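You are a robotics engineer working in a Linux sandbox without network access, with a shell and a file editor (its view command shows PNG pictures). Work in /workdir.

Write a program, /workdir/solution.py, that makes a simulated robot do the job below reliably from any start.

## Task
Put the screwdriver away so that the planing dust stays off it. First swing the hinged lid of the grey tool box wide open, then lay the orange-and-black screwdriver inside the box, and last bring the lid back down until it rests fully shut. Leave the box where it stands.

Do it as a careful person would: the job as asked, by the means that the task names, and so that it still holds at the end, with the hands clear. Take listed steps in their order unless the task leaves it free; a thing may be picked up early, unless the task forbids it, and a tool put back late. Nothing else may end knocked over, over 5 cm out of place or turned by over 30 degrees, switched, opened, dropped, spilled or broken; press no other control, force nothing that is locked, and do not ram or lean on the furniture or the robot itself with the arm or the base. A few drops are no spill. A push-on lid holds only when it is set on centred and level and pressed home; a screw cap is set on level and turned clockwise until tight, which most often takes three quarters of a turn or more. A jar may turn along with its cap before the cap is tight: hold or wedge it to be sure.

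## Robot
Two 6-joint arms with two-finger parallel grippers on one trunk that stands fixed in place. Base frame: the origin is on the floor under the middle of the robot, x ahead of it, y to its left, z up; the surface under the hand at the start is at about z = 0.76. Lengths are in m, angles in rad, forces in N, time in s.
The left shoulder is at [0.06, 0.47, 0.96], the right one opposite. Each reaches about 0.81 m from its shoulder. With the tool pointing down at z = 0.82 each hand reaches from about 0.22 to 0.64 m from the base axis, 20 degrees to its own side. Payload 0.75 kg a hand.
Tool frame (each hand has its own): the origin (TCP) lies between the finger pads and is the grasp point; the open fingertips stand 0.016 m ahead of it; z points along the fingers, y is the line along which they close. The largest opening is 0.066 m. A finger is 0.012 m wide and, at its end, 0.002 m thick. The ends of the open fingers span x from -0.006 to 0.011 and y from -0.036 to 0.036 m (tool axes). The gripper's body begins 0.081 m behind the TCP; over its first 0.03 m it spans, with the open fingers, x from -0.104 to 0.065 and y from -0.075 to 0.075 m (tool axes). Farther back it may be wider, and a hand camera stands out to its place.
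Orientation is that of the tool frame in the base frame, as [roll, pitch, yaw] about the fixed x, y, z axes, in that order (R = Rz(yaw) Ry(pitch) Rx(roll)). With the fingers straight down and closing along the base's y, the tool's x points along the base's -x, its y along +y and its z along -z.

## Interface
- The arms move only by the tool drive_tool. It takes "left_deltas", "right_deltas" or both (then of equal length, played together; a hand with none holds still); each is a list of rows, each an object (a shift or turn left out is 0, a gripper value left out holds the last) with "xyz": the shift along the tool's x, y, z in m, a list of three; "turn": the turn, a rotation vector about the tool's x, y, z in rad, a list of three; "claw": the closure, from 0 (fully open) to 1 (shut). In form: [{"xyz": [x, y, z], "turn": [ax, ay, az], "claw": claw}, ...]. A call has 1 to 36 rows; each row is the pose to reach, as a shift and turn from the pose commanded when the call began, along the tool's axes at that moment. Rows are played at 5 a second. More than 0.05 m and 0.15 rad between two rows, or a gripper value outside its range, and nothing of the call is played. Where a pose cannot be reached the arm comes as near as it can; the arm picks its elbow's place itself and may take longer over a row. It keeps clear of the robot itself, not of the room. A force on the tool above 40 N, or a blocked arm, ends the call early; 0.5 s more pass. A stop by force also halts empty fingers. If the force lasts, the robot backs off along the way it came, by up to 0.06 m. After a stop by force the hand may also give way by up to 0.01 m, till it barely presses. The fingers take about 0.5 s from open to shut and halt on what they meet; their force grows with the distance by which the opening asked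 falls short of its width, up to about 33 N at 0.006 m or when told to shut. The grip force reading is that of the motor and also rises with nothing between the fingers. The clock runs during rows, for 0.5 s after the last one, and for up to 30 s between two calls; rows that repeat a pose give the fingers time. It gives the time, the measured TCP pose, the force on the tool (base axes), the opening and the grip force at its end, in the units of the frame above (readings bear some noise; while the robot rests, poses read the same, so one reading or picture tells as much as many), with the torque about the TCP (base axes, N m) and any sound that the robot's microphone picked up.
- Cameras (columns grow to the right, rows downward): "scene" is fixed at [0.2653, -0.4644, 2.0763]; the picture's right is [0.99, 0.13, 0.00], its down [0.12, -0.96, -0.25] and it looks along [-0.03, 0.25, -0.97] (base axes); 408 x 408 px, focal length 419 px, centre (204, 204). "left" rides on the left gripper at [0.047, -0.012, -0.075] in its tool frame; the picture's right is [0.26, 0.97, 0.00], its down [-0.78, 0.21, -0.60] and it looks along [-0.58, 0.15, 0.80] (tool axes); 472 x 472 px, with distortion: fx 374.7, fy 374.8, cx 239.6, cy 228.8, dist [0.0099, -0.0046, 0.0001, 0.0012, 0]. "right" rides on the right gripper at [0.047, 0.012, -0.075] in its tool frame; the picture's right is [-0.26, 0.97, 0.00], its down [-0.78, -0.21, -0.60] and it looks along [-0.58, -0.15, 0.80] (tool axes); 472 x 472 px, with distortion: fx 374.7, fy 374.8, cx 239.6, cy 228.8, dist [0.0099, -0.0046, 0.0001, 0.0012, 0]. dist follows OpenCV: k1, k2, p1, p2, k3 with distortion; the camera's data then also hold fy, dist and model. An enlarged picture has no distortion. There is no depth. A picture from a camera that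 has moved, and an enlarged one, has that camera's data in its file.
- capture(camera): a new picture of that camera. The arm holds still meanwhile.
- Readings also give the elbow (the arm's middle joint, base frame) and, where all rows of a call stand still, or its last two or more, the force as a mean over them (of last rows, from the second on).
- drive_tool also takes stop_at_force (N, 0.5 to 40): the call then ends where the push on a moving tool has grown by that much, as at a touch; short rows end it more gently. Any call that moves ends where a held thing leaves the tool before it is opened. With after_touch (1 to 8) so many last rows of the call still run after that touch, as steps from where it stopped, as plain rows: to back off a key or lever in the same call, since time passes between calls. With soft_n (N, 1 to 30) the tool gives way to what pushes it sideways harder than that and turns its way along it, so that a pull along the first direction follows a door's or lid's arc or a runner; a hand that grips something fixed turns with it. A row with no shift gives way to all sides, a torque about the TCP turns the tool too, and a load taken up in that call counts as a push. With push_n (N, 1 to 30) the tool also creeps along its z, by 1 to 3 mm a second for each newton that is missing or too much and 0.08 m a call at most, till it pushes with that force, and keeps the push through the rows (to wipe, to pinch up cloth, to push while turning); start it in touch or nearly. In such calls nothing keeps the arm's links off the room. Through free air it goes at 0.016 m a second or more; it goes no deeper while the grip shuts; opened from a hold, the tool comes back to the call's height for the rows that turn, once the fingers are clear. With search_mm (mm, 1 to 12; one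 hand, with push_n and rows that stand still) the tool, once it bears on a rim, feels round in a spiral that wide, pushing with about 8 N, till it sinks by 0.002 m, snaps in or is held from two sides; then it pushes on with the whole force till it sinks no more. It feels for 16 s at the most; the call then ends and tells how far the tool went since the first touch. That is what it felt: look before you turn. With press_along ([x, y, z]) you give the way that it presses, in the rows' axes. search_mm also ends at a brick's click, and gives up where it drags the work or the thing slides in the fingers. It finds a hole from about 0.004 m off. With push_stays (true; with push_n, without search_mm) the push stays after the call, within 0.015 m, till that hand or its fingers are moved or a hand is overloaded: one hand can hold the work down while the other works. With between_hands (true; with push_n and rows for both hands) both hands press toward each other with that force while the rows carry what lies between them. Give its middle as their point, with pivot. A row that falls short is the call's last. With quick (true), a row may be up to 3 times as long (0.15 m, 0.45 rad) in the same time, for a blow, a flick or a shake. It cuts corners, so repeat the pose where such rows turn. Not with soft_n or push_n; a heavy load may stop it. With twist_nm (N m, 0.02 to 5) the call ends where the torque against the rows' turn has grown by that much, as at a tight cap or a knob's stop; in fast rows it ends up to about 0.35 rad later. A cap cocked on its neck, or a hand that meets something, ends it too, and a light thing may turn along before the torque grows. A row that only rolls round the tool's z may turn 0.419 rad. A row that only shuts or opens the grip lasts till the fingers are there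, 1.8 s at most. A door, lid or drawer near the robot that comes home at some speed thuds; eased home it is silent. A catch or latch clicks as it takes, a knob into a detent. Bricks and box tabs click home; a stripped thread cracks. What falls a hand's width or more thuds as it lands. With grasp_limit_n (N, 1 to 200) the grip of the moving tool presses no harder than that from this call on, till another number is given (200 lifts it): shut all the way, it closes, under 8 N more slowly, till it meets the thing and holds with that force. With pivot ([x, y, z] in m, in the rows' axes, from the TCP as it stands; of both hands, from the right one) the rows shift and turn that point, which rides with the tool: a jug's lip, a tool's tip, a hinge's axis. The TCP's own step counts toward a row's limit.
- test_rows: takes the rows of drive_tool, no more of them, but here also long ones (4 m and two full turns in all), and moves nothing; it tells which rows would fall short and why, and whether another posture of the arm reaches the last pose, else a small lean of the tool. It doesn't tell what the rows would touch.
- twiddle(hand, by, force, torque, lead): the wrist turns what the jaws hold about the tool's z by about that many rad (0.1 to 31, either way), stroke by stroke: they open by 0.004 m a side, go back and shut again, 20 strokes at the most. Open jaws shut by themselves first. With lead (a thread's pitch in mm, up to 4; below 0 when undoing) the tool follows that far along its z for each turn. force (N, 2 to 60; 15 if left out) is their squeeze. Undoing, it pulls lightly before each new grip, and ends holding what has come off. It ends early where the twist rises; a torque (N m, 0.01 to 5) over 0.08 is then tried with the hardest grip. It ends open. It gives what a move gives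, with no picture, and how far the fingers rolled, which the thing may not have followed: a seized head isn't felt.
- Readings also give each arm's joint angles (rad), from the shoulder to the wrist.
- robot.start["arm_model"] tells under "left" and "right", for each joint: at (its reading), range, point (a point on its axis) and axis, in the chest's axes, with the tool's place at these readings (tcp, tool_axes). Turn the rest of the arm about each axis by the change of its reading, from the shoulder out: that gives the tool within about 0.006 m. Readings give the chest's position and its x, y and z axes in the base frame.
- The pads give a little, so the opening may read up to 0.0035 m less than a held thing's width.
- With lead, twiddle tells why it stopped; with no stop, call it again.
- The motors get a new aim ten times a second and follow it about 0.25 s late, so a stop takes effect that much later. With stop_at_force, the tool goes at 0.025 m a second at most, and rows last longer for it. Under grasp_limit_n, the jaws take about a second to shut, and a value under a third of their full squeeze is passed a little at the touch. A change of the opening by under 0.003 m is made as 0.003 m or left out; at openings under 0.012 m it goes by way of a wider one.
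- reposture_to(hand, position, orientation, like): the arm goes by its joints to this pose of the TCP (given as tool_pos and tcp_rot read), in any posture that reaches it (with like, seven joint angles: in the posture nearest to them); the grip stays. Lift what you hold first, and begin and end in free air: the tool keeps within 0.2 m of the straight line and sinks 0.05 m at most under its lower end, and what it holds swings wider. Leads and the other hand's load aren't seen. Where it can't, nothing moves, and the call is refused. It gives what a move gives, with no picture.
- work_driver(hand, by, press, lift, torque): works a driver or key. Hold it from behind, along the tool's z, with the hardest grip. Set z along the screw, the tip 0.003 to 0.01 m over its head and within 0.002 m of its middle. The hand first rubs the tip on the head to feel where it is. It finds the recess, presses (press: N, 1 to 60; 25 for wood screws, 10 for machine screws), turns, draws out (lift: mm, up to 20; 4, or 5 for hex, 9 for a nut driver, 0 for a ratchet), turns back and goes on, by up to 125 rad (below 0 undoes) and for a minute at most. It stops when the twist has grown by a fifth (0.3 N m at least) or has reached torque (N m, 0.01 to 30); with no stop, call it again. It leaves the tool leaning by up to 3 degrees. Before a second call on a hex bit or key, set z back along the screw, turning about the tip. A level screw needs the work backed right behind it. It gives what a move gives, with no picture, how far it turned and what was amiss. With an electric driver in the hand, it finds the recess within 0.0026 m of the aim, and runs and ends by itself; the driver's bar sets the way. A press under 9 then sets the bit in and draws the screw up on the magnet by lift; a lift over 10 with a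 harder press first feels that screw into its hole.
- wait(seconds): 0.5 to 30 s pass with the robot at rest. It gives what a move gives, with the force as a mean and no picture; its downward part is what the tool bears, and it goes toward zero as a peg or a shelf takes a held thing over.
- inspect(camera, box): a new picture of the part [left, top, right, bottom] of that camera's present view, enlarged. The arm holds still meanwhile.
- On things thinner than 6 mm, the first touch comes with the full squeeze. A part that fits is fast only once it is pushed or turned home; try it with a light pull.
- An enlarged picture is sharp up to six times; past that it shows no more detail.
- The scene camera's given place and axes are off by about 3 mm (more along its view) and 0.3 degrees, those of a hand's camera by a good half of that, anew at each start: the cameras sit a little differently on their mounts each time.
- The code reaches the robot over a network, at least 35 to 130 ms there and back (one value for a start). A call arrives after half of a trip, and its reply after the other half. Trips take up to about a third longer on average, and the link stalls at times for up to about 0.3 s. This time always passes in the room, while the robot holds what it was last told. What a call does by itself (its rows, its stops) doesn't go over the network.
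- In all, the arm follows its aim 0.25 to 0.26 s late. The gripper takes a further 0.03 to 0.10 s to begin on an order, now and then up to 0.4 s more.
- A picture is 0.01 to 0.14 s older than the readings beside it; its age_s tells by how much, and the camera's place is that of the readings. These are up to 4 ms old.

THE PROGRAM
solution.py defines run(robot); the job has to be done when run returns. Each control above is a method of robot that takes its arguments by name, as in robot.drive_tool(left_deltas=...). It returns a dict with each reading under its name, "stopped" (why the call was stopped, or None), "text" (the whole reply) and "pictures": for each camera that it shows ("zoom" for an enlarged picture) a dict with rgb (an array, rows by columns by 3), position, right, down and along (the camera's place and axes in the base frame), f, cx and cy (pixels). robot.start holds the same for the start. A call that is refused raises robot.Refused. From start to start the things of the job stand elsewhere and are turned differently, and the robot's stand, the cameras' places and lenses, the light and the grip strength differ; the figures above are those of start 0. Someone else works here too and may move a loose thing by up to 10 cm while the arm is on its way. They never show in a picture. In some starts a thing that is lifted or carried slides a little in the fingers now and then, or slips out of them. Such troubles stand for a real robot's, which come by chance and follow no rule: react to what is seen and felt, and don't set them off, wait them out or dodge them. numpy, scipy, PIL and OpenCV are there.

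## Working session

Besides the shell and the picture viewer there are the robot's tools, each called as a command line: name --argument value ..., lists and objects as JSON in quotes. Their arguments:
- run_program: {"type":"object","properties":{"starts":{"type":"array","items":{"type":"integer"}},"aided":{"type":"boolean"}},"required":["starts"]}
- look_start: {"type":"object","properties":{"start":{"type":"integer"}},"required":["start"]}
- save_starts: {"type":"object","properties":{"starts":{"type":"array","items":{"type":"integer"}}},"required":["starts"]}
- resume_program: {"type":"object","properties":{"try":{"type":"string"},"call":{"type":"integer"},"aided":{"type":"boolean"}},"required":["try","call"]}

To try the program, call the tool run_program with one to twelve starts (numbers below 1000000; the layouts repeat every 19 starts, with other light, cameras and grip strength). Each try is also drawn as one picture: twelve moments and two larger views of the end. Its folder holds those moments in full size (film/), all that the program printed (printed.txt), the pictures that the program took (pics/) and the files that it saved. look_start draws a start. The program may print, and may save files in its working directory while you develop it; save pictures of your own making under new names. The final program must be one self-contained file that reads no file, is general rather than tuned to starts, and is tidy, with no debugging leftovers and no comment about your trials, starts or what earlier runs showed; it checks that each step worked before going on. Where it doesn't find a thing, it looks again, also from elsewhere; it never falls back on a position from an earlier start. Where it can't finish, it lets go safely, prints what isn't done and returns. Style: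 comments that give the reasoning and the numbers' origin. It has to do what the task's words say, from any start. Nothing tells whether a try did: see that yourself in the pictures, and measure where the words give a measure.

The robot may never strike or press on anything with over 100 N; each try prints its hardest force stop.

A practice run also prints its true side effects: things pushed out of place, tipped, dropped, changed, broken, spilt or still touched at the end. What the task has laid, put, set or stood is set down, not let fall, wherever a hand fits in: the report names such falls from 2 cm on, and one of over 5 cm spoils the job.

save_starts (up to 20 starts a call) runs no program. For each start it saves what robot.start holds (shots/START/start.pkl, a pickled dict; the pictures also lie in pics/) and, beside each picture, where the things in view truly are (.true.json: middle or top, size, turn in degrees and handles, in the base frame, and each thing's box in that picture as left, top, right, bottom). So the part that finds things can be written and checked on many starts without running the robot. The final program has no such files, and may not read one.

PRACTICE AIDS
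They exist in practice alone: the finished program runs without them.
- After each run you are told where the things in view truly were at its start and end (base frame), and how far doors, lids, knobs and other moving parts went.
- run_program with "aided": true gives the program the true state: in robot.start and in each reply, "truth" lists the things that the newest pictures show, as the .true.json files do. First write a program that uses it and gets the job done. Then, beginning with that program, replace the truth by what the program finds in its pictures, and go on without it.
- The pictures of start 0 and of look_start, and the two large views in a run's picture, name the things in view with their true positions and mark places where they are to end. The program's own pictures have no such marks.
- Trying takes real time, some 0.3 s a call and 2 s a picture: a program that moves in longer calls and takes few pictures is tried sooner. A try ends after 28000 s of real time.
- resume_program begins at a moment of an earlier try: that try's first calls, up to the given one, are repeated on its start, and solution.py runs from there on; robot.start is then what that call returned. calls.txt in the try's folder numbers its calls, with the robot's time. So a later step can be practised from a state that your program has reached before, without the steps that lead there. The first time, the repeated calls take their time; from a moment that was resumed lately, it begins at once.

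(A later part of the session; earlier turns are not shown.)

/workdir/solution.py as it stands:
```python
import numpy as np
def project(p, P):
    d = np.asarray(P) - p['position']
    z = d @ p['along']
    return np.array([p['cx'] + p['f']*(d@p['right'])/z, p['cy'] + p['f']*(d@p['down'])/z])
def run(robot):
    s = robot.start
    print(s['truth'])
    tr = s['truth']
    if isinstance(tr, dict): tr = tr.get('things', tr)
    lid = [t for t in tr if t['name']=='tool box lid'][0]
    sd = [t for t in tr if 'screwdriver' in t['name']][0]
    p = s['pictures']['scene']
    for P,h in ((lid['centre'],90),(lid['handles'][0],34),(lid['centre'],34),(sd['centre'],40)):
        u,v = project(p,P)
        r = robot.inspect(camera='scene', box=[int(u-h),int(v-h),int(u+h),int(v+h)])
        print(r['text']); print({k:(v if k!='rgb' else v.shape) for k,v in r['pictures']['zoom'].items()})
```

run_program --starts '[3,17]' --aided true

```text
start 3: the program ran to its end; ended at 1 s after 4 calls; force stops 0; side effects: none; picture: runs/003_start3/film.png
truly, at the start (base frame, m): tool box lid middle [0.378, 0.034, 0.927], turned to -0.0 degrees (shut 0.0, open 105.0); cross screwdriver middle [0.335, -0.326, 0.775], turned -46.0 degrees; tool box middle [0.379, 0.034, 0.821], turned -88.0 degrees
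truly, at the end (base frame, m): tool box lid middle [0.378, 0.034, 0.927], turned to -0.0 degrees (shut 0.0, open 105.0); cross screwdriver middle [0.335, -0.326, 0.775], turned -46.0 degrees; tool box middle [0.379, 0.034, 0.821], turned -88.0 degrees
truly, parts that move: tool box lid turns from 0 (shut) to 105 (open) degrees: -0 at the start, -0 to -0 on the way, -0 at the end
[{'name': 'tool box lid', 'centre': [0.378, 0.034, 0.927], 'handles': [[0.272, 0.03, 0.89]], 'moves': 'turns', 'axis': [-0.04, 1.0, 0.0], 'pivot': [0.485, 0.038, 0.884], 'now': -0.0, 'shut_open': [0.0, 105.0]}, {'name': 'cross screwdriver', 'centre': [0.335, -0.326, 0.775], 'size': [0.204, 0.034, 0.031], 'yaw': -46.0, 'tilt': 0, 'foot_top_z': [0.76, 0.791], 'handles': [[0.295, -0.286, 0.775]]}, {'name': 'tool box', 'centre': [0.379, 0.034, 0.821], 'size': [0.4, 0.208, 0.123], 'yaw': -88.0, 'tilt': 0, 'foot_top_z': [0.76, 0.883]}]
2.27 times; it has an f, cx and cy of its own
{'position': array([-0.0762,  0.1032,  1.9566]), 'right': array([-0.0298, -0.9996,  0.    ]), 'down': array([-0.9192,  0.0274, -0.3928]), 'along': array([ 0.3926, -0.0117, -0.9196]), 'f': 871.4, 'cx': 163.2, 'cy': 217.6, 'age_s': 0.071, 'rgb': (408, 408, 3)}
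6.00 times; it has an f, cx and cy of its own
{'position': array([-0.0762,  0.1032,  1.9566]), 'right': array([-0.0298, -0.9996,  0.    ]), 'down': array([-0.9192,  0.0274, -0.3928]), 'along': array([ 0.3926, -0.0117, -0.9196]), 'f': 2306.6, 'cx': 78.0, 'cy': 6.0, 'age_s': 0.1, 'rgb': (408, 408, 3)}
6.00 times; it has an f, cx and cy of its own
{'position': array([-0.0762,  0.1032,  1.9566]), 'right': array([-0.0298, -0.9996,  0.    ]), 'down': array([-0.9192,  0.0274, -0.3928]), 'along': array([ 0.3926, -0.0117, -0.9196]), 'f': 2306.6, 'cx': 96.0, 'cy': 240.0, 'age_s': 0.087, 'rgb': (408, 408, 3)}
5.10 times; it has an f, cx and cy of its own
{'position': array([-0.0762,  0.1032,  1.9566]), 'right': array([-0.0298, -0.9996,  0.    ]), 'down': array([-0.9192,  0.0274, -0.3928]), 'along': array([ 0.3926, -0.0117, -0.9196]), 'f': 1960.6, 'cx': -443.7, 'cy': 91.8, 'age_s': 0.12, 'rgb': (408, 408, 3)}

start 17: the program ran to its end; ended at 0 s after 4 calls; force stops 0; side effects: none; picture: runs/003_start17/film.png
truly, at the start (base frame, m): tool box lid middle [0.424, -0.012, 0.927], turned to -0.0 degrees (shut 0.0, open 105.0); cross screwdriver middle [0.477, -0.363, 0.768], turned -157.0 degrees; tool box middle [0.425, -0.012, 0.821], turned -92.0 degrees
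truly, at the end (base frame, m): tool box lid middle [0.424, -0.012, 0.927], turned to -0.0 degrees (shut 0.0, open 105.0); cross screwdriver middle [0.477, -0.363, 0.768], turned -157.0 degrees; tool box middle [0.425, -0.012, 0.821], turned -92.0 degrees
truly, parts that move: tool box lid turns from 0 (shut) to 105 (open) degrees: -0 at the start, -0 to -0 on the way, -0 at the end
[{'name': 'tool box lid', 'centre': [0.424, -0.012, 0.927], 'handles': [[0.318, -0.009, 0.89]], 'moves': 'turns', 'axis': [0.03, 1.0, 0.0], 'pivot': [0.531, -0.015, 0.884], 'now': -0.0, 'shut_open': [0.0, 105.0]}, {'name': 'cross screwdriver', 'centre': [0.477, -0.363, 0.768], 'size': [0.204, 0.034, 0.031], 'yaw': -157.0, 'tilt': 157, 'foot_top_z': [0.736, 0.8], 'handles': [[0.529, -0.341, 0.775]]}, {'name': 'tool box', 'centre': [0.425, -0.012, 0.821], 'size': [0.4, 0.208, 0.123], 'yaw': -92.0, 'tilt': 0, 'foot_top_z': [0.76, 0.883]}]
2.27 times; it has an f, cx and cy of its own
{'position': array([0.1528, 0.181 , 2.0483]), 'right': array([-0.7718, -0.6358,  0.    ]), 'down': array([-0.603 ,  0.732 , -0.3173]), 'along': array([ 0.2017, -0.2449, -0.9483]), 'f': 1270.4, 'cx': 299.2, 'cy': 149.6, 'age_s': 0.032, 'rgb': (408, 408, 3)}
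6.00 times; it has an f, cx and cy of its own
{'position': array([0.1528, 0.181 , 2.0483]), 'right': array([-0.7718, -0.6358,  0.    ]), 'down': array([-0.603 ,  0.732 , -0.3173]), 'along': array([ 0.2017, -0.2449, -0.9483]), 'f': 3362.9, 'cx': 228.0, 'cy': -162.0, 'age_s': 0.065, 'rgb': (408, 408, 3)}
6.00 times; it has an f, cx and cy of its own
{'position': array([0.1528, 0.181 , 2.0483]), 'right': array([-0.7718, -0.6358,  0.    ]), 'down': array([-0.603 ,  0.732 , -0.3173]), 'along': array([ 0.2017, -0.2449, -0.9483]), 'f': 3362.9, 'cx': 456.0, 'cy': 60.0, 'age_s': 0.032, 'rgb': (408, 408, 3)}
5.10 times; it has an f, cx and cy of its own
{'position': array([0.1528, 0.181 , 2.0483]), 'right': array([-0.7718, -0.6358,  0.    ]), 'down': array([-0.603 ,  0.732 , -0.3173]), 'along': array([ 0.2017, -0.2449, -0.9483]), 'f': 2858.5, 'cx': 15.3, 'cy': 586.5, 'age_s': 0.066, 'rgb': (408, 408, 3)}
```

```bash
cd /workdir; ls -R runs/003_start3 | head -40; cat > mont.py <<'EOF'
import sys
from PIL import Image, ImageDraw
def mont(files, out, n=4, size=None, labels=None):
    ims=[Image.open(f).convert('RGB') if isinstance(f,str) else f for f in files]
    if size: ims=[im.resize((size,int(size*im.height/im.width)),Image.LANCZOS) for im in ims]
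    w=max(i.width for i in ims); h=max(i.height for i in ims)
    W=Image.new('RGB',(w*min(n,len(ims)),h*((len(ims)+n-1)//n)))
    for j,im in enumerate(ims):
        im=im.copy()
        lab = labels[j] if labels else (files[j].replace('runs/','').replace('pics/','') if isinstance(files[j],str) else '')
        ImageDraw.Draw(im).text((3,3),lab,fill=(255,255,0))
        W.paste(im,((j%n)*w,(j//n)*h))
    W.save(out)
if __name__=='__main__':
    mont(sys.argv[4:], sys.argv[1], int(sys.argv[2]), int(sys.argv[3]) or None)
EOF
python3 mont.py view/m.png 4 0 runs/003_start3/pics/*zoom*.png runs/003_start17/pics/*zoom*.png
```

```text
runs/003_start3:
calls.txt
film
film.png
pics
printed.txt
solution.py

runs/003_start3/film:
00_0s.png
01_0s.png
02_0s.png
03_0s.png
04_0s.png
05_0s.png
06_1s.png
07_1s.png
08_1s.png
09_1s.png
10_1s.png
11_1s.png

runs/003_start3/pics:
000_left.json
000_left.png
000_right.json
000_right.png
000_scene.json
000_scene.png
001_zoom.json
001_zoom.png
002_zoom.json
002_zoom.png
003_zoom.json
003_zoom.png
004_zoom.json
004_zoom.png
```

View /workdir/view/m.png

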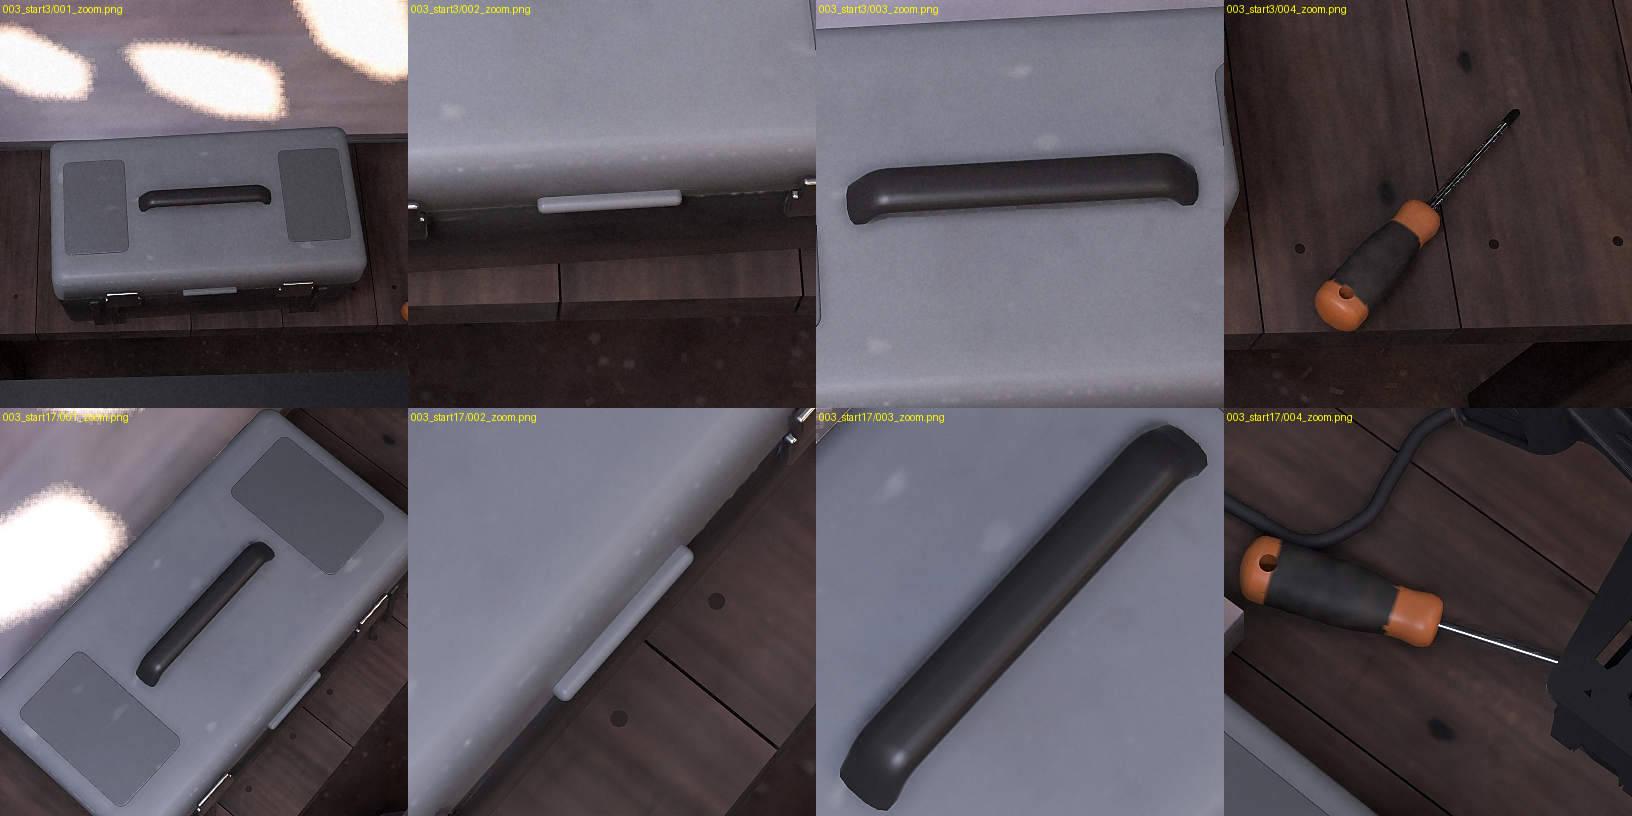

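View /workdir/runs/003_start3/film.png

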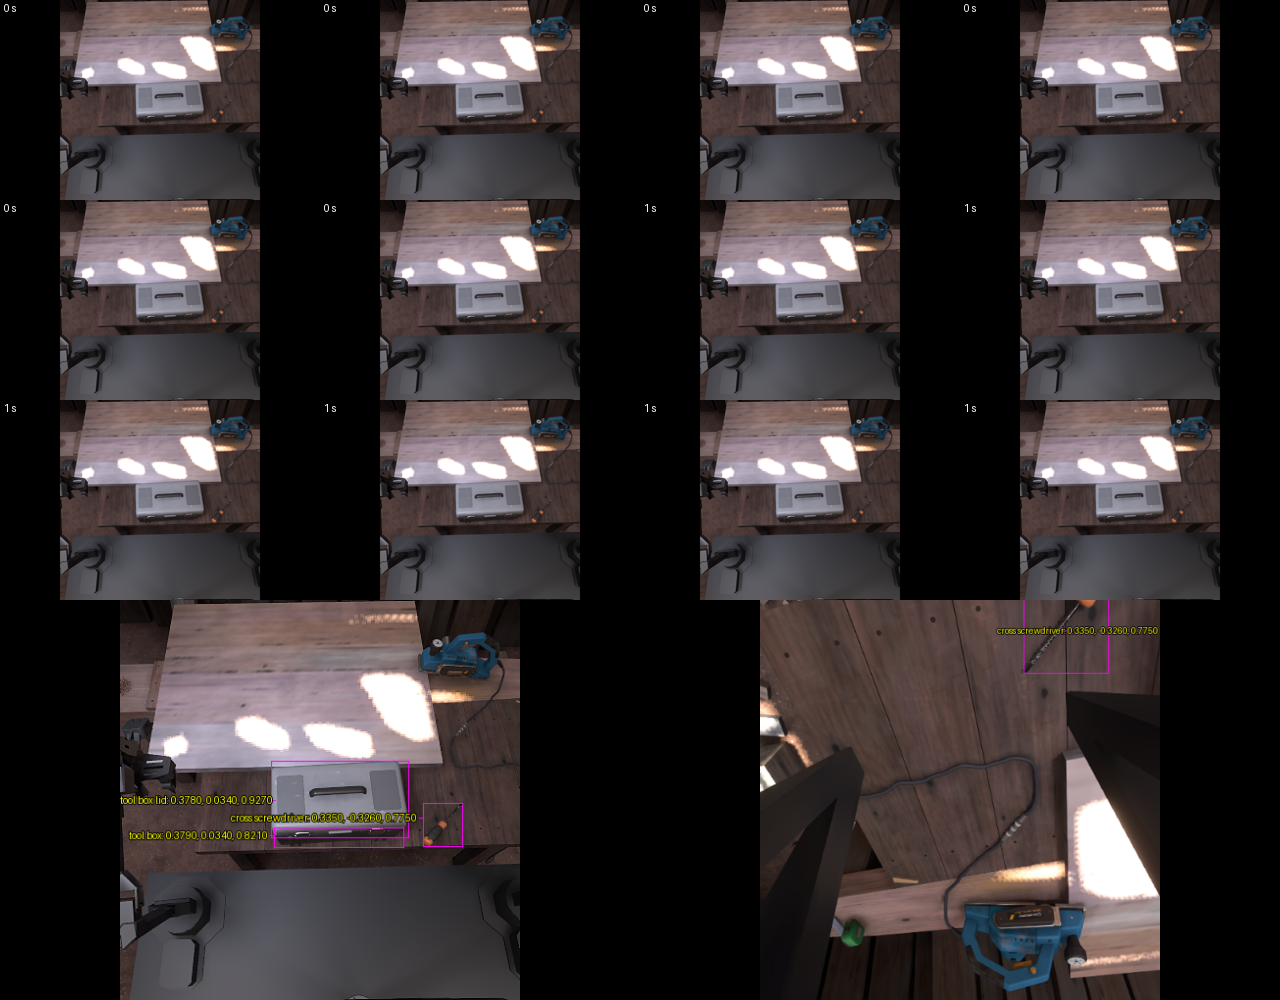

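```bash
cd /workdir; cat > lib.py <<'EOF'
import pickle
import numpy as np
import cv2
from scipy.spatial.transform import Rotation as Rot
np.set_printoptions(precision=4, suppress=True, linewidth=200)

def unit(v):
    v = np.asarray(v, float)
    return v / np.linalg.norm(v)

def rotv(v):
    return Rot.from_rotvec(v).as_matrix()

def frame(z, y):
    z = unit(z); y = np.asarray(y, float); y = unit(y - z * (y @ z))
    return np.column_stack([np.cross(y, z), y, z])

def project(p, P):
    d = np.asarray(P, float) - p['position']
    z = d @ p['along']
    return np.stack([p['cx'] + p['f']*(d@p['right'])/z, p['cy'] + p.get('fy', p['f'])*(d@p['down'])/z], -1)

class Kin:
    def __init__(self, model, chest=(0, 0, 0.96)):
        idx = [0, 1, 3, 4, 5, 6]
        self.idx = idx
        self.at = np.array(model['at'])[idx]
        self.lo, self.hi = np.array(model['range'])[idx].T
        self.pt = np.array(model['point'])[idx] + chest
        self.ax = np.array([unit(model['axis'][i]) for i in idx])
        self.tcp = np.array(model['tcp']) + chest
        U, _, Vt = np.linalg.svd(np.array(model['tool_axes']).T)
        self.R0 = U @ Vt
    def fk(self, q):
        R = np.eye(3); t = np.zeros(3); pts = []; axs = []
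        for i in range(6):
            pts.append(R @ self.pt[i] + t); axs.append(R @ self.ax[i])
            Ri = rotv(self.ax[i] * (q[i] - self.at[i]))
            t = t + R @ (self.pt[i] - Ri @ self.pt[i]); R = R @ Ri
        return R @ self.tcp + t, R @ self.R0, np.array(pts), np.array(axs)
    def ik(self, p, R, q0, n=60):
        q = np.array(q0, float)
        for _ in range(n):
            pp, RR, pts, axs = self.fk(q)
            e = np.r_[p - pp, 0.3 * Rot.from_matrix(R @ RR.T).as_rotvec()]
            if np.linalg.norm(e) < 1e-4: break
            J = np.r_[np.cross(axs, pp - pts).T, 0.3 * axs.T]
            dq = J.T @ np.linalg.solve(J @ J.T + 1e-4 * np.eye(6), e)
            q = np.clip(q + dq * min(1, 0.4 / np.abs(dq).max()), self.lo, self.hi)
        return q, np.linalg.norm(e)

class Arm:
    def __init__(self, bot, side):
        self.bot, self.side = bot, side
        self.kin = Kin(bot.robot.start['arm_model'][side])
    @property
    def p(self): return np.array(self.bot.last[self.side + '_tool_pos'])
    @property
    def R(self): return Rot.from_euler('xyz', self.bot.last[self.side + '_tcp_rot']).as_matrix()
    @property
    def F(self): return np.array(self.bot.last[self.side + '_force'])
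    @property
    def gap(self): return self.bot.last[self.side + '_finger_gap']
    @property
    def q(self): return np.array(self.bot.last[self.side + '_joint angles'])[self.kin.idx]
    def path(self, poses, step=0.03, turn=0.12, claw=None, hold=0, **kw):
        p0, R0 = self.p, self.R
        dense = []; pa, Ra = p0, R0
        for pb, Rb in poses:
            rv = Rot.from_matrix(Ra.T @ Rb).as_rotvec()
            n = max(1, int(np.ceil(max(np.linalg.norm(pb - pa) / step, np.linalg.norm(rv) / turn))))
            for k in range(1, n + 1):
                dense.append((pa + (pb - pa) * k / n, Ra @ rotv(rv * k / n)))
            pa, Ra = pb, Rb
        dense += [dense[-1]] * hold
        pa, Ra = p0, R0
        for i in range(0, len(dense), 36):
            part = dense[i:i + 36]
            rows = [{'xyz': (Ra.T @ (p - pa)).tolist(), 'turn': Rot.from_matrix(Ra.T @ R).as_rotvec().tolist()} for p, R in part]
            if claw is not None:
                for r in rows: r['claw'] = claw
            r = self.bot.call('drive_tool', **{self.side + '_deltas': rows}, **kw)
            if r['stopped']: break
            pa, Ra = part[-1]
        return r
    def go(self, p, R=None, **kw):
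        return self.path([(np.asarray(p, float), self.R if R is None else R)], **kw)
    def grip(self, claw, **kw):
        return self.bot.call('drive_tool', **{self.side + '_deltas': [{'claw': claw}] * 2}, **kw)
    def repose(self, p, R, like=None):
        kw = {}
        if like is not None: kw['like'] = [float(v) for v in np.insert(like, 2, 0.0)]
        return self.bot.call('reposture_to', hand=self.side, position=[float(v) for v in p], orientation=Rot.from_matrix(R).as_euler('xyz').tolist(), **kw)
    def say(self, tag=''):
        print(tag, self.side, 't', self.bot.last['time_s'], 'p', self.p, 'z', self.R[:, 2].round(3), 'F', self.F, 'gap', self.gap, 'q', self.q.round(2), self.bot.last['stopped'] or '')

class Bot:
    def __init__(self, robot):
        self.robot = robot
        self.last = dict(robot.start)
        self.log = []
        self.left, self.right = Arm(self, 'left'), Arm(self, 'right')
    def call(self, name, **kw):
        r = getattr(self.robot, name)(**kw)
        self.last.update(r)
        self.log.append((name, kw, r))
        return r
    def thing(self, name):
        for _, _, r in reversed([(0, 0, self.robot.start)] + self.log):
            for t in r.get('truth') or []:
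                if t['name'] == name: return t
    def dump(self):
        pickle.dump([('start', {}, self.robot.start)] + self.log, open('log.pkl', 'wb'))
EOF
cat > exp1.py <<'EOF'
def run(robot):
    b = Bot(robot); L, Rr = b.left, b.right
    lid = b.thing('tool box lid')
    piv = np.array(lid['pivot']); tab = np.array(lid['handles'][0]); c = np.array(lid['centre'])
    u = unit((piv - tab) * [1, 1, 0]); up = np.array([0, 0, 1.0]); a = np.cross(up, u)
    # look at the front from the left
    R = frame(u * 0.5 - a * 0.6 - up * 0.6, np.cross(up, u * 0.5 - a * 0.6))
    r = L.go(tab - u * 0.10 + a * 0.16 + up * 0.2, R); print(r['text']); print(r.keys(), list(r['pictures']))
    R = frame(u * 0.5 - a * 0.6 - up * 0.55, np.cross(up, u * 0.5 - a * 0.6))
    r = L.go(tab - u * 0.07 + a * 0.06 + up * 0.03, R); L.say()
    r = b.call('capture', camera='left'); print(r['text'], r.keys())
    r = b.call('test_rows', left_deltas=[{'xyz': [0, 0, 0.6]}]); print(r['text'])
    L.go(tab - u * 0.10 + a * 0.3 + up * 0.2, R)
    # right hand to the carrying handle
    h = c * [1, 1, 0] + up * 0.958
    R = frame(a * 0.4 - up, -u)
    Rr.go(h - R[:, 2] * 0.15, R); Rr.say()
    b.call('capture', camera='right')
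    Rr.go(h - R[:, 2] * 0.05, R); Rr.say()
    Rr.go(h - R[:, 2] * 0.05, R); Rr.say()
    b.call('capture', camera='right')
    Rr.go(h, R, step=0.01); Rr.say()
    b.call('capture', camera='right')
    r = Rr.grip(1.0); Rr.say(); print(r['text'])
    p0, R0 = Rr.p, Rr.R
    def at(deg):
        Q = rotv(a * np.radians(deg))
        return piv + Q @ (p0 - piv), Q @ R0
    for d in (4, 8, 12, 16, 20):
        r = Rr.path([at(d)], step=0.005, hold=2); Rr.say(str(d))
        b.call('capture', camera='scene'); print(b.thing('tool box lid'), b.thing('tool box'))
    r = Rr.grip(0.0); Rr.say(); print(r['text'])
    b.call('wait', seconds=1)
    b.call('capture', camera='scene'); print(b.thing('tool box lid'), b.thing('tool box'))
    Rr.go(Rr.p - Rr.R[:, 2] * 0.1)
    b.call('capture', camera='scene'); print(b.thing('tool box lid'), b.thing('tool box'))
    b.dump()
EOF
cat lib.py exp1.py > solution.py
```

```text
(no output)
```

run_program --starts '[3]' --aided true

```text
start 3: the program ran to its end; ended at 28 s after 28 calls; force stops 2, the hardest at 40 N; side effects: none; picture: runs/004_start3/film.png
truly, at the start (base frame, m): tool box lid middle [0.378, 0.034, 0.927], turned to -0.0 degrees (shut 0.0, open 105.0); cross screwdriver middle [0.335, -0.326, 0.775], turned -46.0 degrees; tool box middle [0.379, 0.034, 0.821], turned -88.0 degrees
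truly, at the end (base frame, m): tool box lid middle [0.39, 0.032, 0.927], turned to -0.0 degrees (shut 0.0, open 105.0); cross screwdriver middle [0.335, -0.326, 0.775], turned -46.0 degrees; tool box middle [0.391, 0.032, 0.822], turned -86.0 degrees
truly, parts that move: tool box lid turns from 0 (shut) to 105 (open) degrees: -0 at the start, -0 to 0.1 on the way, -0 at the end
 'handles': [[0.285, 0.026, 0.891]], 'moves': 'turns', 'axis': [-0.08, 1.0, 0.0], 'pivot': [0.497, 0.042, 0.885], 'now': -0.0, 'shut_open': [0.0, 105.0]} {'name': 'tool box', 'centre': [0.391, 0.034, 0.822], 'size': [0.4, 0.208, 0.123], 'yaw': -86.0, 'tilt': 0, 'foot_top_z': [0.76, 0.883]}
20 right t 24.1 p [0.3931 0.0295 0.9615] z [-0.222  0.32  -0.921] F [ -9.7  -9.1 -10.7] gap 0.0222 q [ 0.86  1.03  0.26  0.39  1.73 -0.62] 
{'name': 'tool box lid', 'centre': [0.39, 0.032, 0.927], 'handles': [[0.284, 0.024, 0.891]], 'moves': 'turns', 'axis': [-0.08, 1.0, 0.0], 'pivot': [0.497, 0.04, 0.885], 'now': 0.1, 'shut_open': [0.0, 105.0]} {'name': 'tool box', 'centre': [0.391, 0.032, 0.822], 'size': [0.4, 0.208, 0.123], 'yaw': -86.0, 'tilt': 0, 'foot_top_z': [0.76, 0.883]}
 right t 25.6 p [0.3926 0.0303 0.9734] z [-0.223  0.344 -0.912] F [-3.7 -4.  -1.9] gap 0.0658 q [ 0.85  1.02  0.24  0.41  1.74 -0.61] 
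time_s: 25.6
left_tool_pos: [0.1601, 0.3255, 1.0883]
left_tcp_rot: [-3.135, 0.97, 2.309]
left_force: [2.7, -0.9, 0.1]
left_mean force: [2.72, -1.15, -0.64]
left_wrist_torque: [-0.14, 0.09, -0.24]
left_finger_gap: 0.066
left_gripper_force: 0.2
left_joint angles: [2.0, -1.234, 0.0, 2.515, -0.871, 1.417, 1.098]
left_elbow: [0.1701, 0.7101, 1.115]
right_tool_pos: [0.3926, 0.0303, 0.9734]
right_tcp_rot: [2.899, 0.349, -1.623]
right_force: [-3.7, -4.0, -1.9]
right_mean force: [-4.0, -3.38, -2.73]
right_wrist_torque: [0.35, -0.14, -0.08]
right_finger_gap: 0.0658
right_gripper_force: 0.1
right_joint angles: [0.852, 1.023, 0.0, 0.244, 0.412, 1.738, -0.613]
right_elbow: [0.249, -0.254, 1.066]
right joints allow a turn about the tool's z of: [3.665, -2.443]
chest position: [0.0, -0.0001, 0.9601]
chest axes: [[1.0, 0.0, 0.0], [0.0, 1.0, 0.0], [0.0, 0.0, 1.0]]
stops so far: 2, the hardest at 40 N
{'name': 'tool box lid', 'centre': [0.39, 0.032, 0.927], 'handles': [[0.284, 0.024, 0.891]], 'moves': 'turns', 'axis': [-0.08, 1.0, 0.0], 'pivot': [0.497, 0.04, 0.885], 'now': -0.0, 'shut_open': [0.0, 105.0]} {'name': 'tool box', 'centre': [0.391, 0.032, 0.822], 'size': [0.4, 0.208, 0.123], 'yaw': -86.0, 'tilt': 0, 'foot_top_z': [0.76, 0.883]}
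{'name': 'tool box lid', 'centre': [0.39, 0.032, 0.927], 'handles': [[0.284, 0.024, 0.891]], 'moves': 'turns', 'axis': [-0.08, 1.0, 0.0], 'pivot': [0.497, 0.04, 0.885], 'now': -0.0, 'shut_open': [0.0, 105.0]} {'name': 'tool box', 'centre': [0.391, 0.032, 0.822], 'size': [0.4, 0.208, 0.123], 'yaw': -86.0, 'tilt': 0, 'foot_top_z': [0.76, 0.883]}
```

```bash
cd /workdir; cut -c1-420 runs/004_start3/printed.txt | head -90; cat runs/004_start3/calls.txt | cut -c1-200; ls runs/004_start3 runs/004_start3/pics;  python3 mont.py view/m.png 3 0 runs/004_start3/pics/*left.png runs/004_start3/pics/*right.png
```

```text
time_s: 2.8
left_tool_pos: [0.1685, 0.1885, 1.0912]
left_tcp_rot: [3.138, 0.913, 2.309]
left_force: [-0.4, -0.9, 8.4]
left_wrist_torque: [0.27, 0.07, 0.23]
left_finger_gap: 0.066
left_gripper_force: 0.0
left_joint angles: [1.559, -0.649, 0.0, 2.292, -0.749, 0.887, 1.03]
left_elbow: [0.0579, 0.6039, 1.2351]
right_tool_pos: [0.3003, -0.47, 1.1581]
right_tcp_rot: [-3.14, -0.007, 3.14]
right_force: [-1.2, -0.7, -1.6]
right_wrist_torque: [0.05, -0.26, 0.05]
right_finger_gap: 0.066
right_gripper_force: 0.1
right_joint angles: [0.002, -0.335, 0.0, 1.585, -0.002, 1.901, 0.002]
right_elbow: [0.018, -0.4699, 1.263]
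left joints allow a turn about the tool's z of: [4.014, -1.92]
chest position: [0.0, -0.0001, 0.9601]
chest axes: [[1.0, 0.0, 0.0], [0.0, 1.0, 0.0], [0.0, 0.0, 1.0]]
dict_keys(['stopped', 'text', 'time_s', 'left_tool_pos', 'left_tcp_rot', 'left_force', 'left_wrist_torque', 'left_finger_gap', 'left_gripper_force', 'left_joint angles', 'left_elbow', 'right_tool_pos', 'right_tcp_rot', 'right_force', 'right_wrist_torque', 'right_finger_gap', 'right_gripper_force', 'right_joint angles', 'right_elbow', "left joints allow a turn about the tool's z of", 'chest position', 'chest axes', 't
 left t 4.9 p [0.195  0.0885 0.9169] z [ 0.54  -0.608 -0.582] F [-2.7 11.3  2.4] gap 0.066 q [ 1.47  0.02  2.41 -1.8   0.51  2.22] 
taken dict_keys(['stopped', 'text', 'taken', 'truth', 'pictures'])
left hand would fall short: row 1 (row 1: joint 2 at its end (1 is at the shoulder); short by 0.233 m and 0.0 rad; no clear posture reaches the last pose from here)
 right t 11.5 p [ 0.3821 -0.0248  1.0942] z [-0.004  0.355 -0.935] F [-16.2 -19.4 -13.7] gap 0.066 q [ 0.86  0.57  0.66  0.24  1.63 -0.69] 
 right t 13.0 p [0.3783 0.0181 1.0092] z [-0.013  0.374 -0.927] F [3.1 2.5 6.3] gap 0.066 q [ 0.91  0.63  0.85  0.25  1.37 -0.72] 
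 right t 13.8 p [0.3772 0.017  0.9988] z [-0.02   0.366 -0.93 ] F [5.9 7.1 6.9] gap 0.066 q [ 0.91  0.63  0.88  0.25  1.35 -0.72] 
 right t 15.5 p [0.3803 0.0315 0.9625] z [-0.006  0.379 -0.925] F [3.7 4.8 5.8] gap 0.066 q [ 0.92  0.67  0.93  0.25  1.24 -0.73] 
 right t 16.8 p [0.3797 0.0314 0.9606] z [-0.009  0.376 -0.926] F [1.7 1.1 7. ] gap 0.0221 q [ 0.92  0.68  0.93  0.25  1.24 -0.72] 
time_s: 16.8
left_tool_pos: [0.1605, 0.3259, 1.0875]
left_tcp_rot: [3.14, 0.969, 2.302]
left_force: [0.6, -3.2, -3.1]
left_mean force: [1.96, -2.8, -2.74]
left_wrist_torque: [-0.13, 0.11, -0.27]
left_finger_gap: 0.066
left_gripper_force: 0.0
left_joint angles: [1.984, -1.234, 0.0, 2.515, -0.864, 1.407, 1.084]
left_elbow: [0.1661, 0.711, 1.115]
right_tool_pos: [0.3797, 0.0314, 0.9606]
right_tcp_rot: [-3.14, 0.386, -1.543]
right_force: [1.7, 1.1, 7.0]
right_mean force: [-4.86, -7.25, 2.69]
right_wrist_torque: [-0.53, 0.21, 0.0]
right_finger_gap: 0.0221
right_gripper_force: 23.1
right_joint angles: [0.925, 0.677, 0.0, 0.93, 0.248, 1.237, -0.721]
right_elbow: [0.2011, -0.283, 1.1572]
right joints allow a turn about the tool's z of: [3.665, -2.269]
chest position: [-0.0001, -0.0002, 0.9601]
chest axes: [[1.0, 0.0, 0.0001], [0.0, 1.0, 0.0001], [-0.0001, -0.0001, 1.0]]
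4 right t 18.1 p [0.3815 0.0325 0.9605] z [-0.078  0.36  -0.93 ] F [-21.7 -24.   -8. ] gap 0.0221 q [ 0.91  0.74  0.81  0.3   1.35 -0.71] 
{'name': 'tool box lid', 'centre': [0.379, 0.035, 0.927], 'handles': [[0.273, 0.03, 0.891]], 'moves': 'turns', 'axis': [-0.04, 1.0, 0.0], 'pivot': [0.486, 0.039, 0.885], 'now': 0.0, 'shut_open': [0.0, 105.0]} {'name': 'tool box', 'centre': [0.38, 0.035, 0.822], 'size': [0.4, 0.208, 0.123], 'yaw': -88.0, 'tilt': 0, 'foot_top_z': [0.76, 0.883]}
8 right t 19.9 p [0.3908 0.032  0.9609] z [-0.146  0.349 -0.926] F [-4.3 -6.2 -3.4] gap 0.0221 q [ 0.88  0.85  0.61  0.34  1.5  -0.7 ] stopped in row 6 (right hand): the force on the tool passed its limit at 40 N (the readings are from after the stop); the commanded pose is now the measured one
{'name': 'tool box lid', 'centre': [0.388, 0.034, 0.927], 'handles': [[0.282, 0.026, 0.891]], 'moves': 'turns', 'axis': [-0.07, 1.0, 0.0], 'pivot': [0.495, 0.042, 0.885], 'now': -0.0, 'shut_open': [0.0, 105.0]} {'name': 'tool box', 'centre': [0.389, 0.034, 0.822], 'size': [0.4, 0.208, 0.123], 'yaw': -86.0, 'tilt': 0, 'foot_top_z': [0.76, 0.883]}
12 right t 21.6 p [0.3936 0.0319 0.9615] z [-0.186  0.339 -0.922] F [20.4 21.3 10.1] gap 0.0222 q [ 0.86  0.93  0.46  0.37  1.6  -0.66] stopped in row 5 (right hand): the force on the tool passed its limit at 40 N (the readings are from after the stop); the commanded pose is now the measured one
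{'name': 'tool box lid', 'centre': [0.39, 0.034, 0.927], 'handles': [[0.285, 0.026, 0.891]], 'moves': 'turns', 'axis': [-0.07, 1.0, 0.0], 'pivot': [0.497, 0.042, 0.885], 'now': -0.0, 'shut_open': [0.0, 105.0]} {'name': 'tool box', 'centre': [0.391, 0.034, 0.822], 'size': [0.4, 0.208, 0.123], 'yaw': -86.0, 'tilt': 0, 'foot_top_z': [0.76, 0.883]}
16 right t 22.9 p [0.3939 0.0316 0.9617] z [-0.213  0.332 -0.919] F [12.2 15.5  2.3] gap 0.0222 q [ 0.86  1.    0.33  0.39  1.68 -0.64] 
{'name': 'tool box lid', 'centre': [0.39, 0.034, 0.927], 'handles': [[0.285, 0.026, 0.891]], 'moves': 'turns', 'axis': [-0.08, 1.0, 0.0], 'pivot': [0.497, 0.042, 0.885], 'now': -0.0, 'shut_open': [0.0, 105.0]} {'name': 'tool box', 'centre': [0.391, 0.034, 0.822], 'size': [0.4, 0.208, 0.123], 'yaw': -86.0, 'tilt': 0, 'foot_top_z': [0.76, 0.883]}
20 right t 24.1 p [0.3931 0.0295 0.9615] z [-0.222  0.32  -0.921] F [ -9.7  -9.1 -10.7] gap 0.0222 q [ 0.86  1.03  0.26  0.39  1.73 -0.62] 
{'name': 'tool box lid', 'centre': [0.39, 0.032, 0.927], 'handles': [[0.284, 0.024, 0.891]], 'moves': 'turns', 'axis': [-0.08, 1.0, 0.0], 'pivot': [0.497, 0.04, 0.885], 'now': 0.1, 'shut_open': [0.0, 105.0]} {'name': 'tool box', 'centre': [0.391, 0.032, 0.822], 'size': [0.4, 0.208, 0.123], 'yaw': -86.0, 'tilt': 0, 'foot_top_z': [0.76, 0.883]}
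 right t 25.6 p [0.3926 0.0303 0.9734] z [-0.223  0.344 -0.912] F [-3.7 -4.  -1.9] gap 0.0658 q [ 0.85  1.02  0.24  0.41  1.74 -0.61] 
time_s: 25.6
left_tool_pos: [0.1601, 0.3255, 1.0883]
left_tcp_rot: [-3.135, 0.97, 2.309]
left_force: [2.7, -0.9, 0.1]
left_mean force: [2.72, -1.15, -0.64]
left_wrist_torque: [-0.14, 0.09, -0.24]
left_finger_gap: 0.066
left_gripper_force: 0.2
left_joint angles: [2.0, -1.234, 0.0, 2.515, -0.871, 1.417, 1.098]
left_elbow: [0.1701, 0.7101, 1.115]
right_tool_pos: [0.3926, 0.0303, 0.9734]
right_tcp_rot: [2.899, 0.349, -1.623]
right_force: [-3.7, -4.0, -1.9]
right_mean force: [-4.0, -3.38, -2.73]
right_wrist_torque: [0.35, -0.14, -0.08]
right_finger_gap: 0.0658
right_gripper_force: 0.1
right_joint angles: [0.852, 1.023, 0.0, 0.244, 0.412, 1.738, -0.613]
right_elbow: [0.249, -0.254, 1.066]
right joints allow a turn about the tool's z of: [3.665, -2.443]
chest position: [0.0, -0.0001, 0.9601]
chest axes: [[1.0, 0.0, 0.0], [0.0, 1.0, 0.0], [0.0, 0.0, 1.0]]
stops so far: 2, the hardest at 40 N
{'name': 'tool box lid', 'centre': [0.39, 0.032, 0.927], 'handles': [[0.284, 0.024, 0.891]], 'moves': 'turns', 'axis': [-0.08, 1.0, 0.0], 'pivot': [0.497, 0.04, 0.885], 'now': -0.0, 'shut_open': [0.0, 105.0]} {'name': 'tool box', 'centre': [0.391, 0.032, 0.822], 'size': [0.4, 0.208, 0.123], 'yaw': -86.0, 'tilt': 0, 'foot_top_z': [0.76, 0.883]}
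{'name': 'tool box lid', 'centre': [0.39, 0.032, 0.927], 'handles': [[0.284, 0.024, 0.891]], 'moves': 'turns', 'axis': [-0.08, 1.0, 0.0], 'pivot': [0.497, 0.04, 0.885], 'now': -0.0, 'shut_open': [0.0, 105.0]} {'name': 'tool box', 'centre': [0.391, 0.032, 0.822], 'size': [0.4, 0.208, 0.123], 'yaw': -86.0, 'tilt': 0, 'foot_top_z': [0.76, 0.883]}
1 2.8 s drive_tool
2 4.9 s drive_tool
3 5.0 s capture
4 5.1 s test_rows
5 7.7 s drive_tool
6 11.5 s drive_tool
7 11.6 s capture
8 13.0 s drive_tool
9 13.8 s drive_tool
10 13.9 s capture
11 15.5 s drive_tool
12 15.6 s capture
13 16.8 s drive_tool
14 18.1 s drive_tool
15 18.2 s capture
16 19.9 s drive_tool
17 20.0 s capture
18 21.6 s drive_tool
19 21.6 s capture
20 22.9 s drive_tool
21 23.1 s capture
22 24.1 s drive_tool
23 24.2 s capture
24 25.6 s drive_tool
25 27.2 s wait
26 27.3 s capture
27 28.1 s drive_tool
28 28.2 s capture
runs/004_start3:
calls.txt
film
film.png
log.pkl
pics
printed.txt
solution.py

runs/004_start3/pics:
000_left.json
000_left.png
000_right.json
000_right.png
000_scene.json
000_scene.png
003_left.json
003_left.png
009_right.json
009_right.png
012_right.json
012_right.png
014_right.json
014_right.png
018_scene.json
018_scene.png
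020_scene.json
020_scene.png
022_scene.json
022_scene.png
024_scene.json
024_scene.png
026_scene.json
026_scene.png
029_scene.json
029_scene.png
031_scene.json
031_scene.png
```

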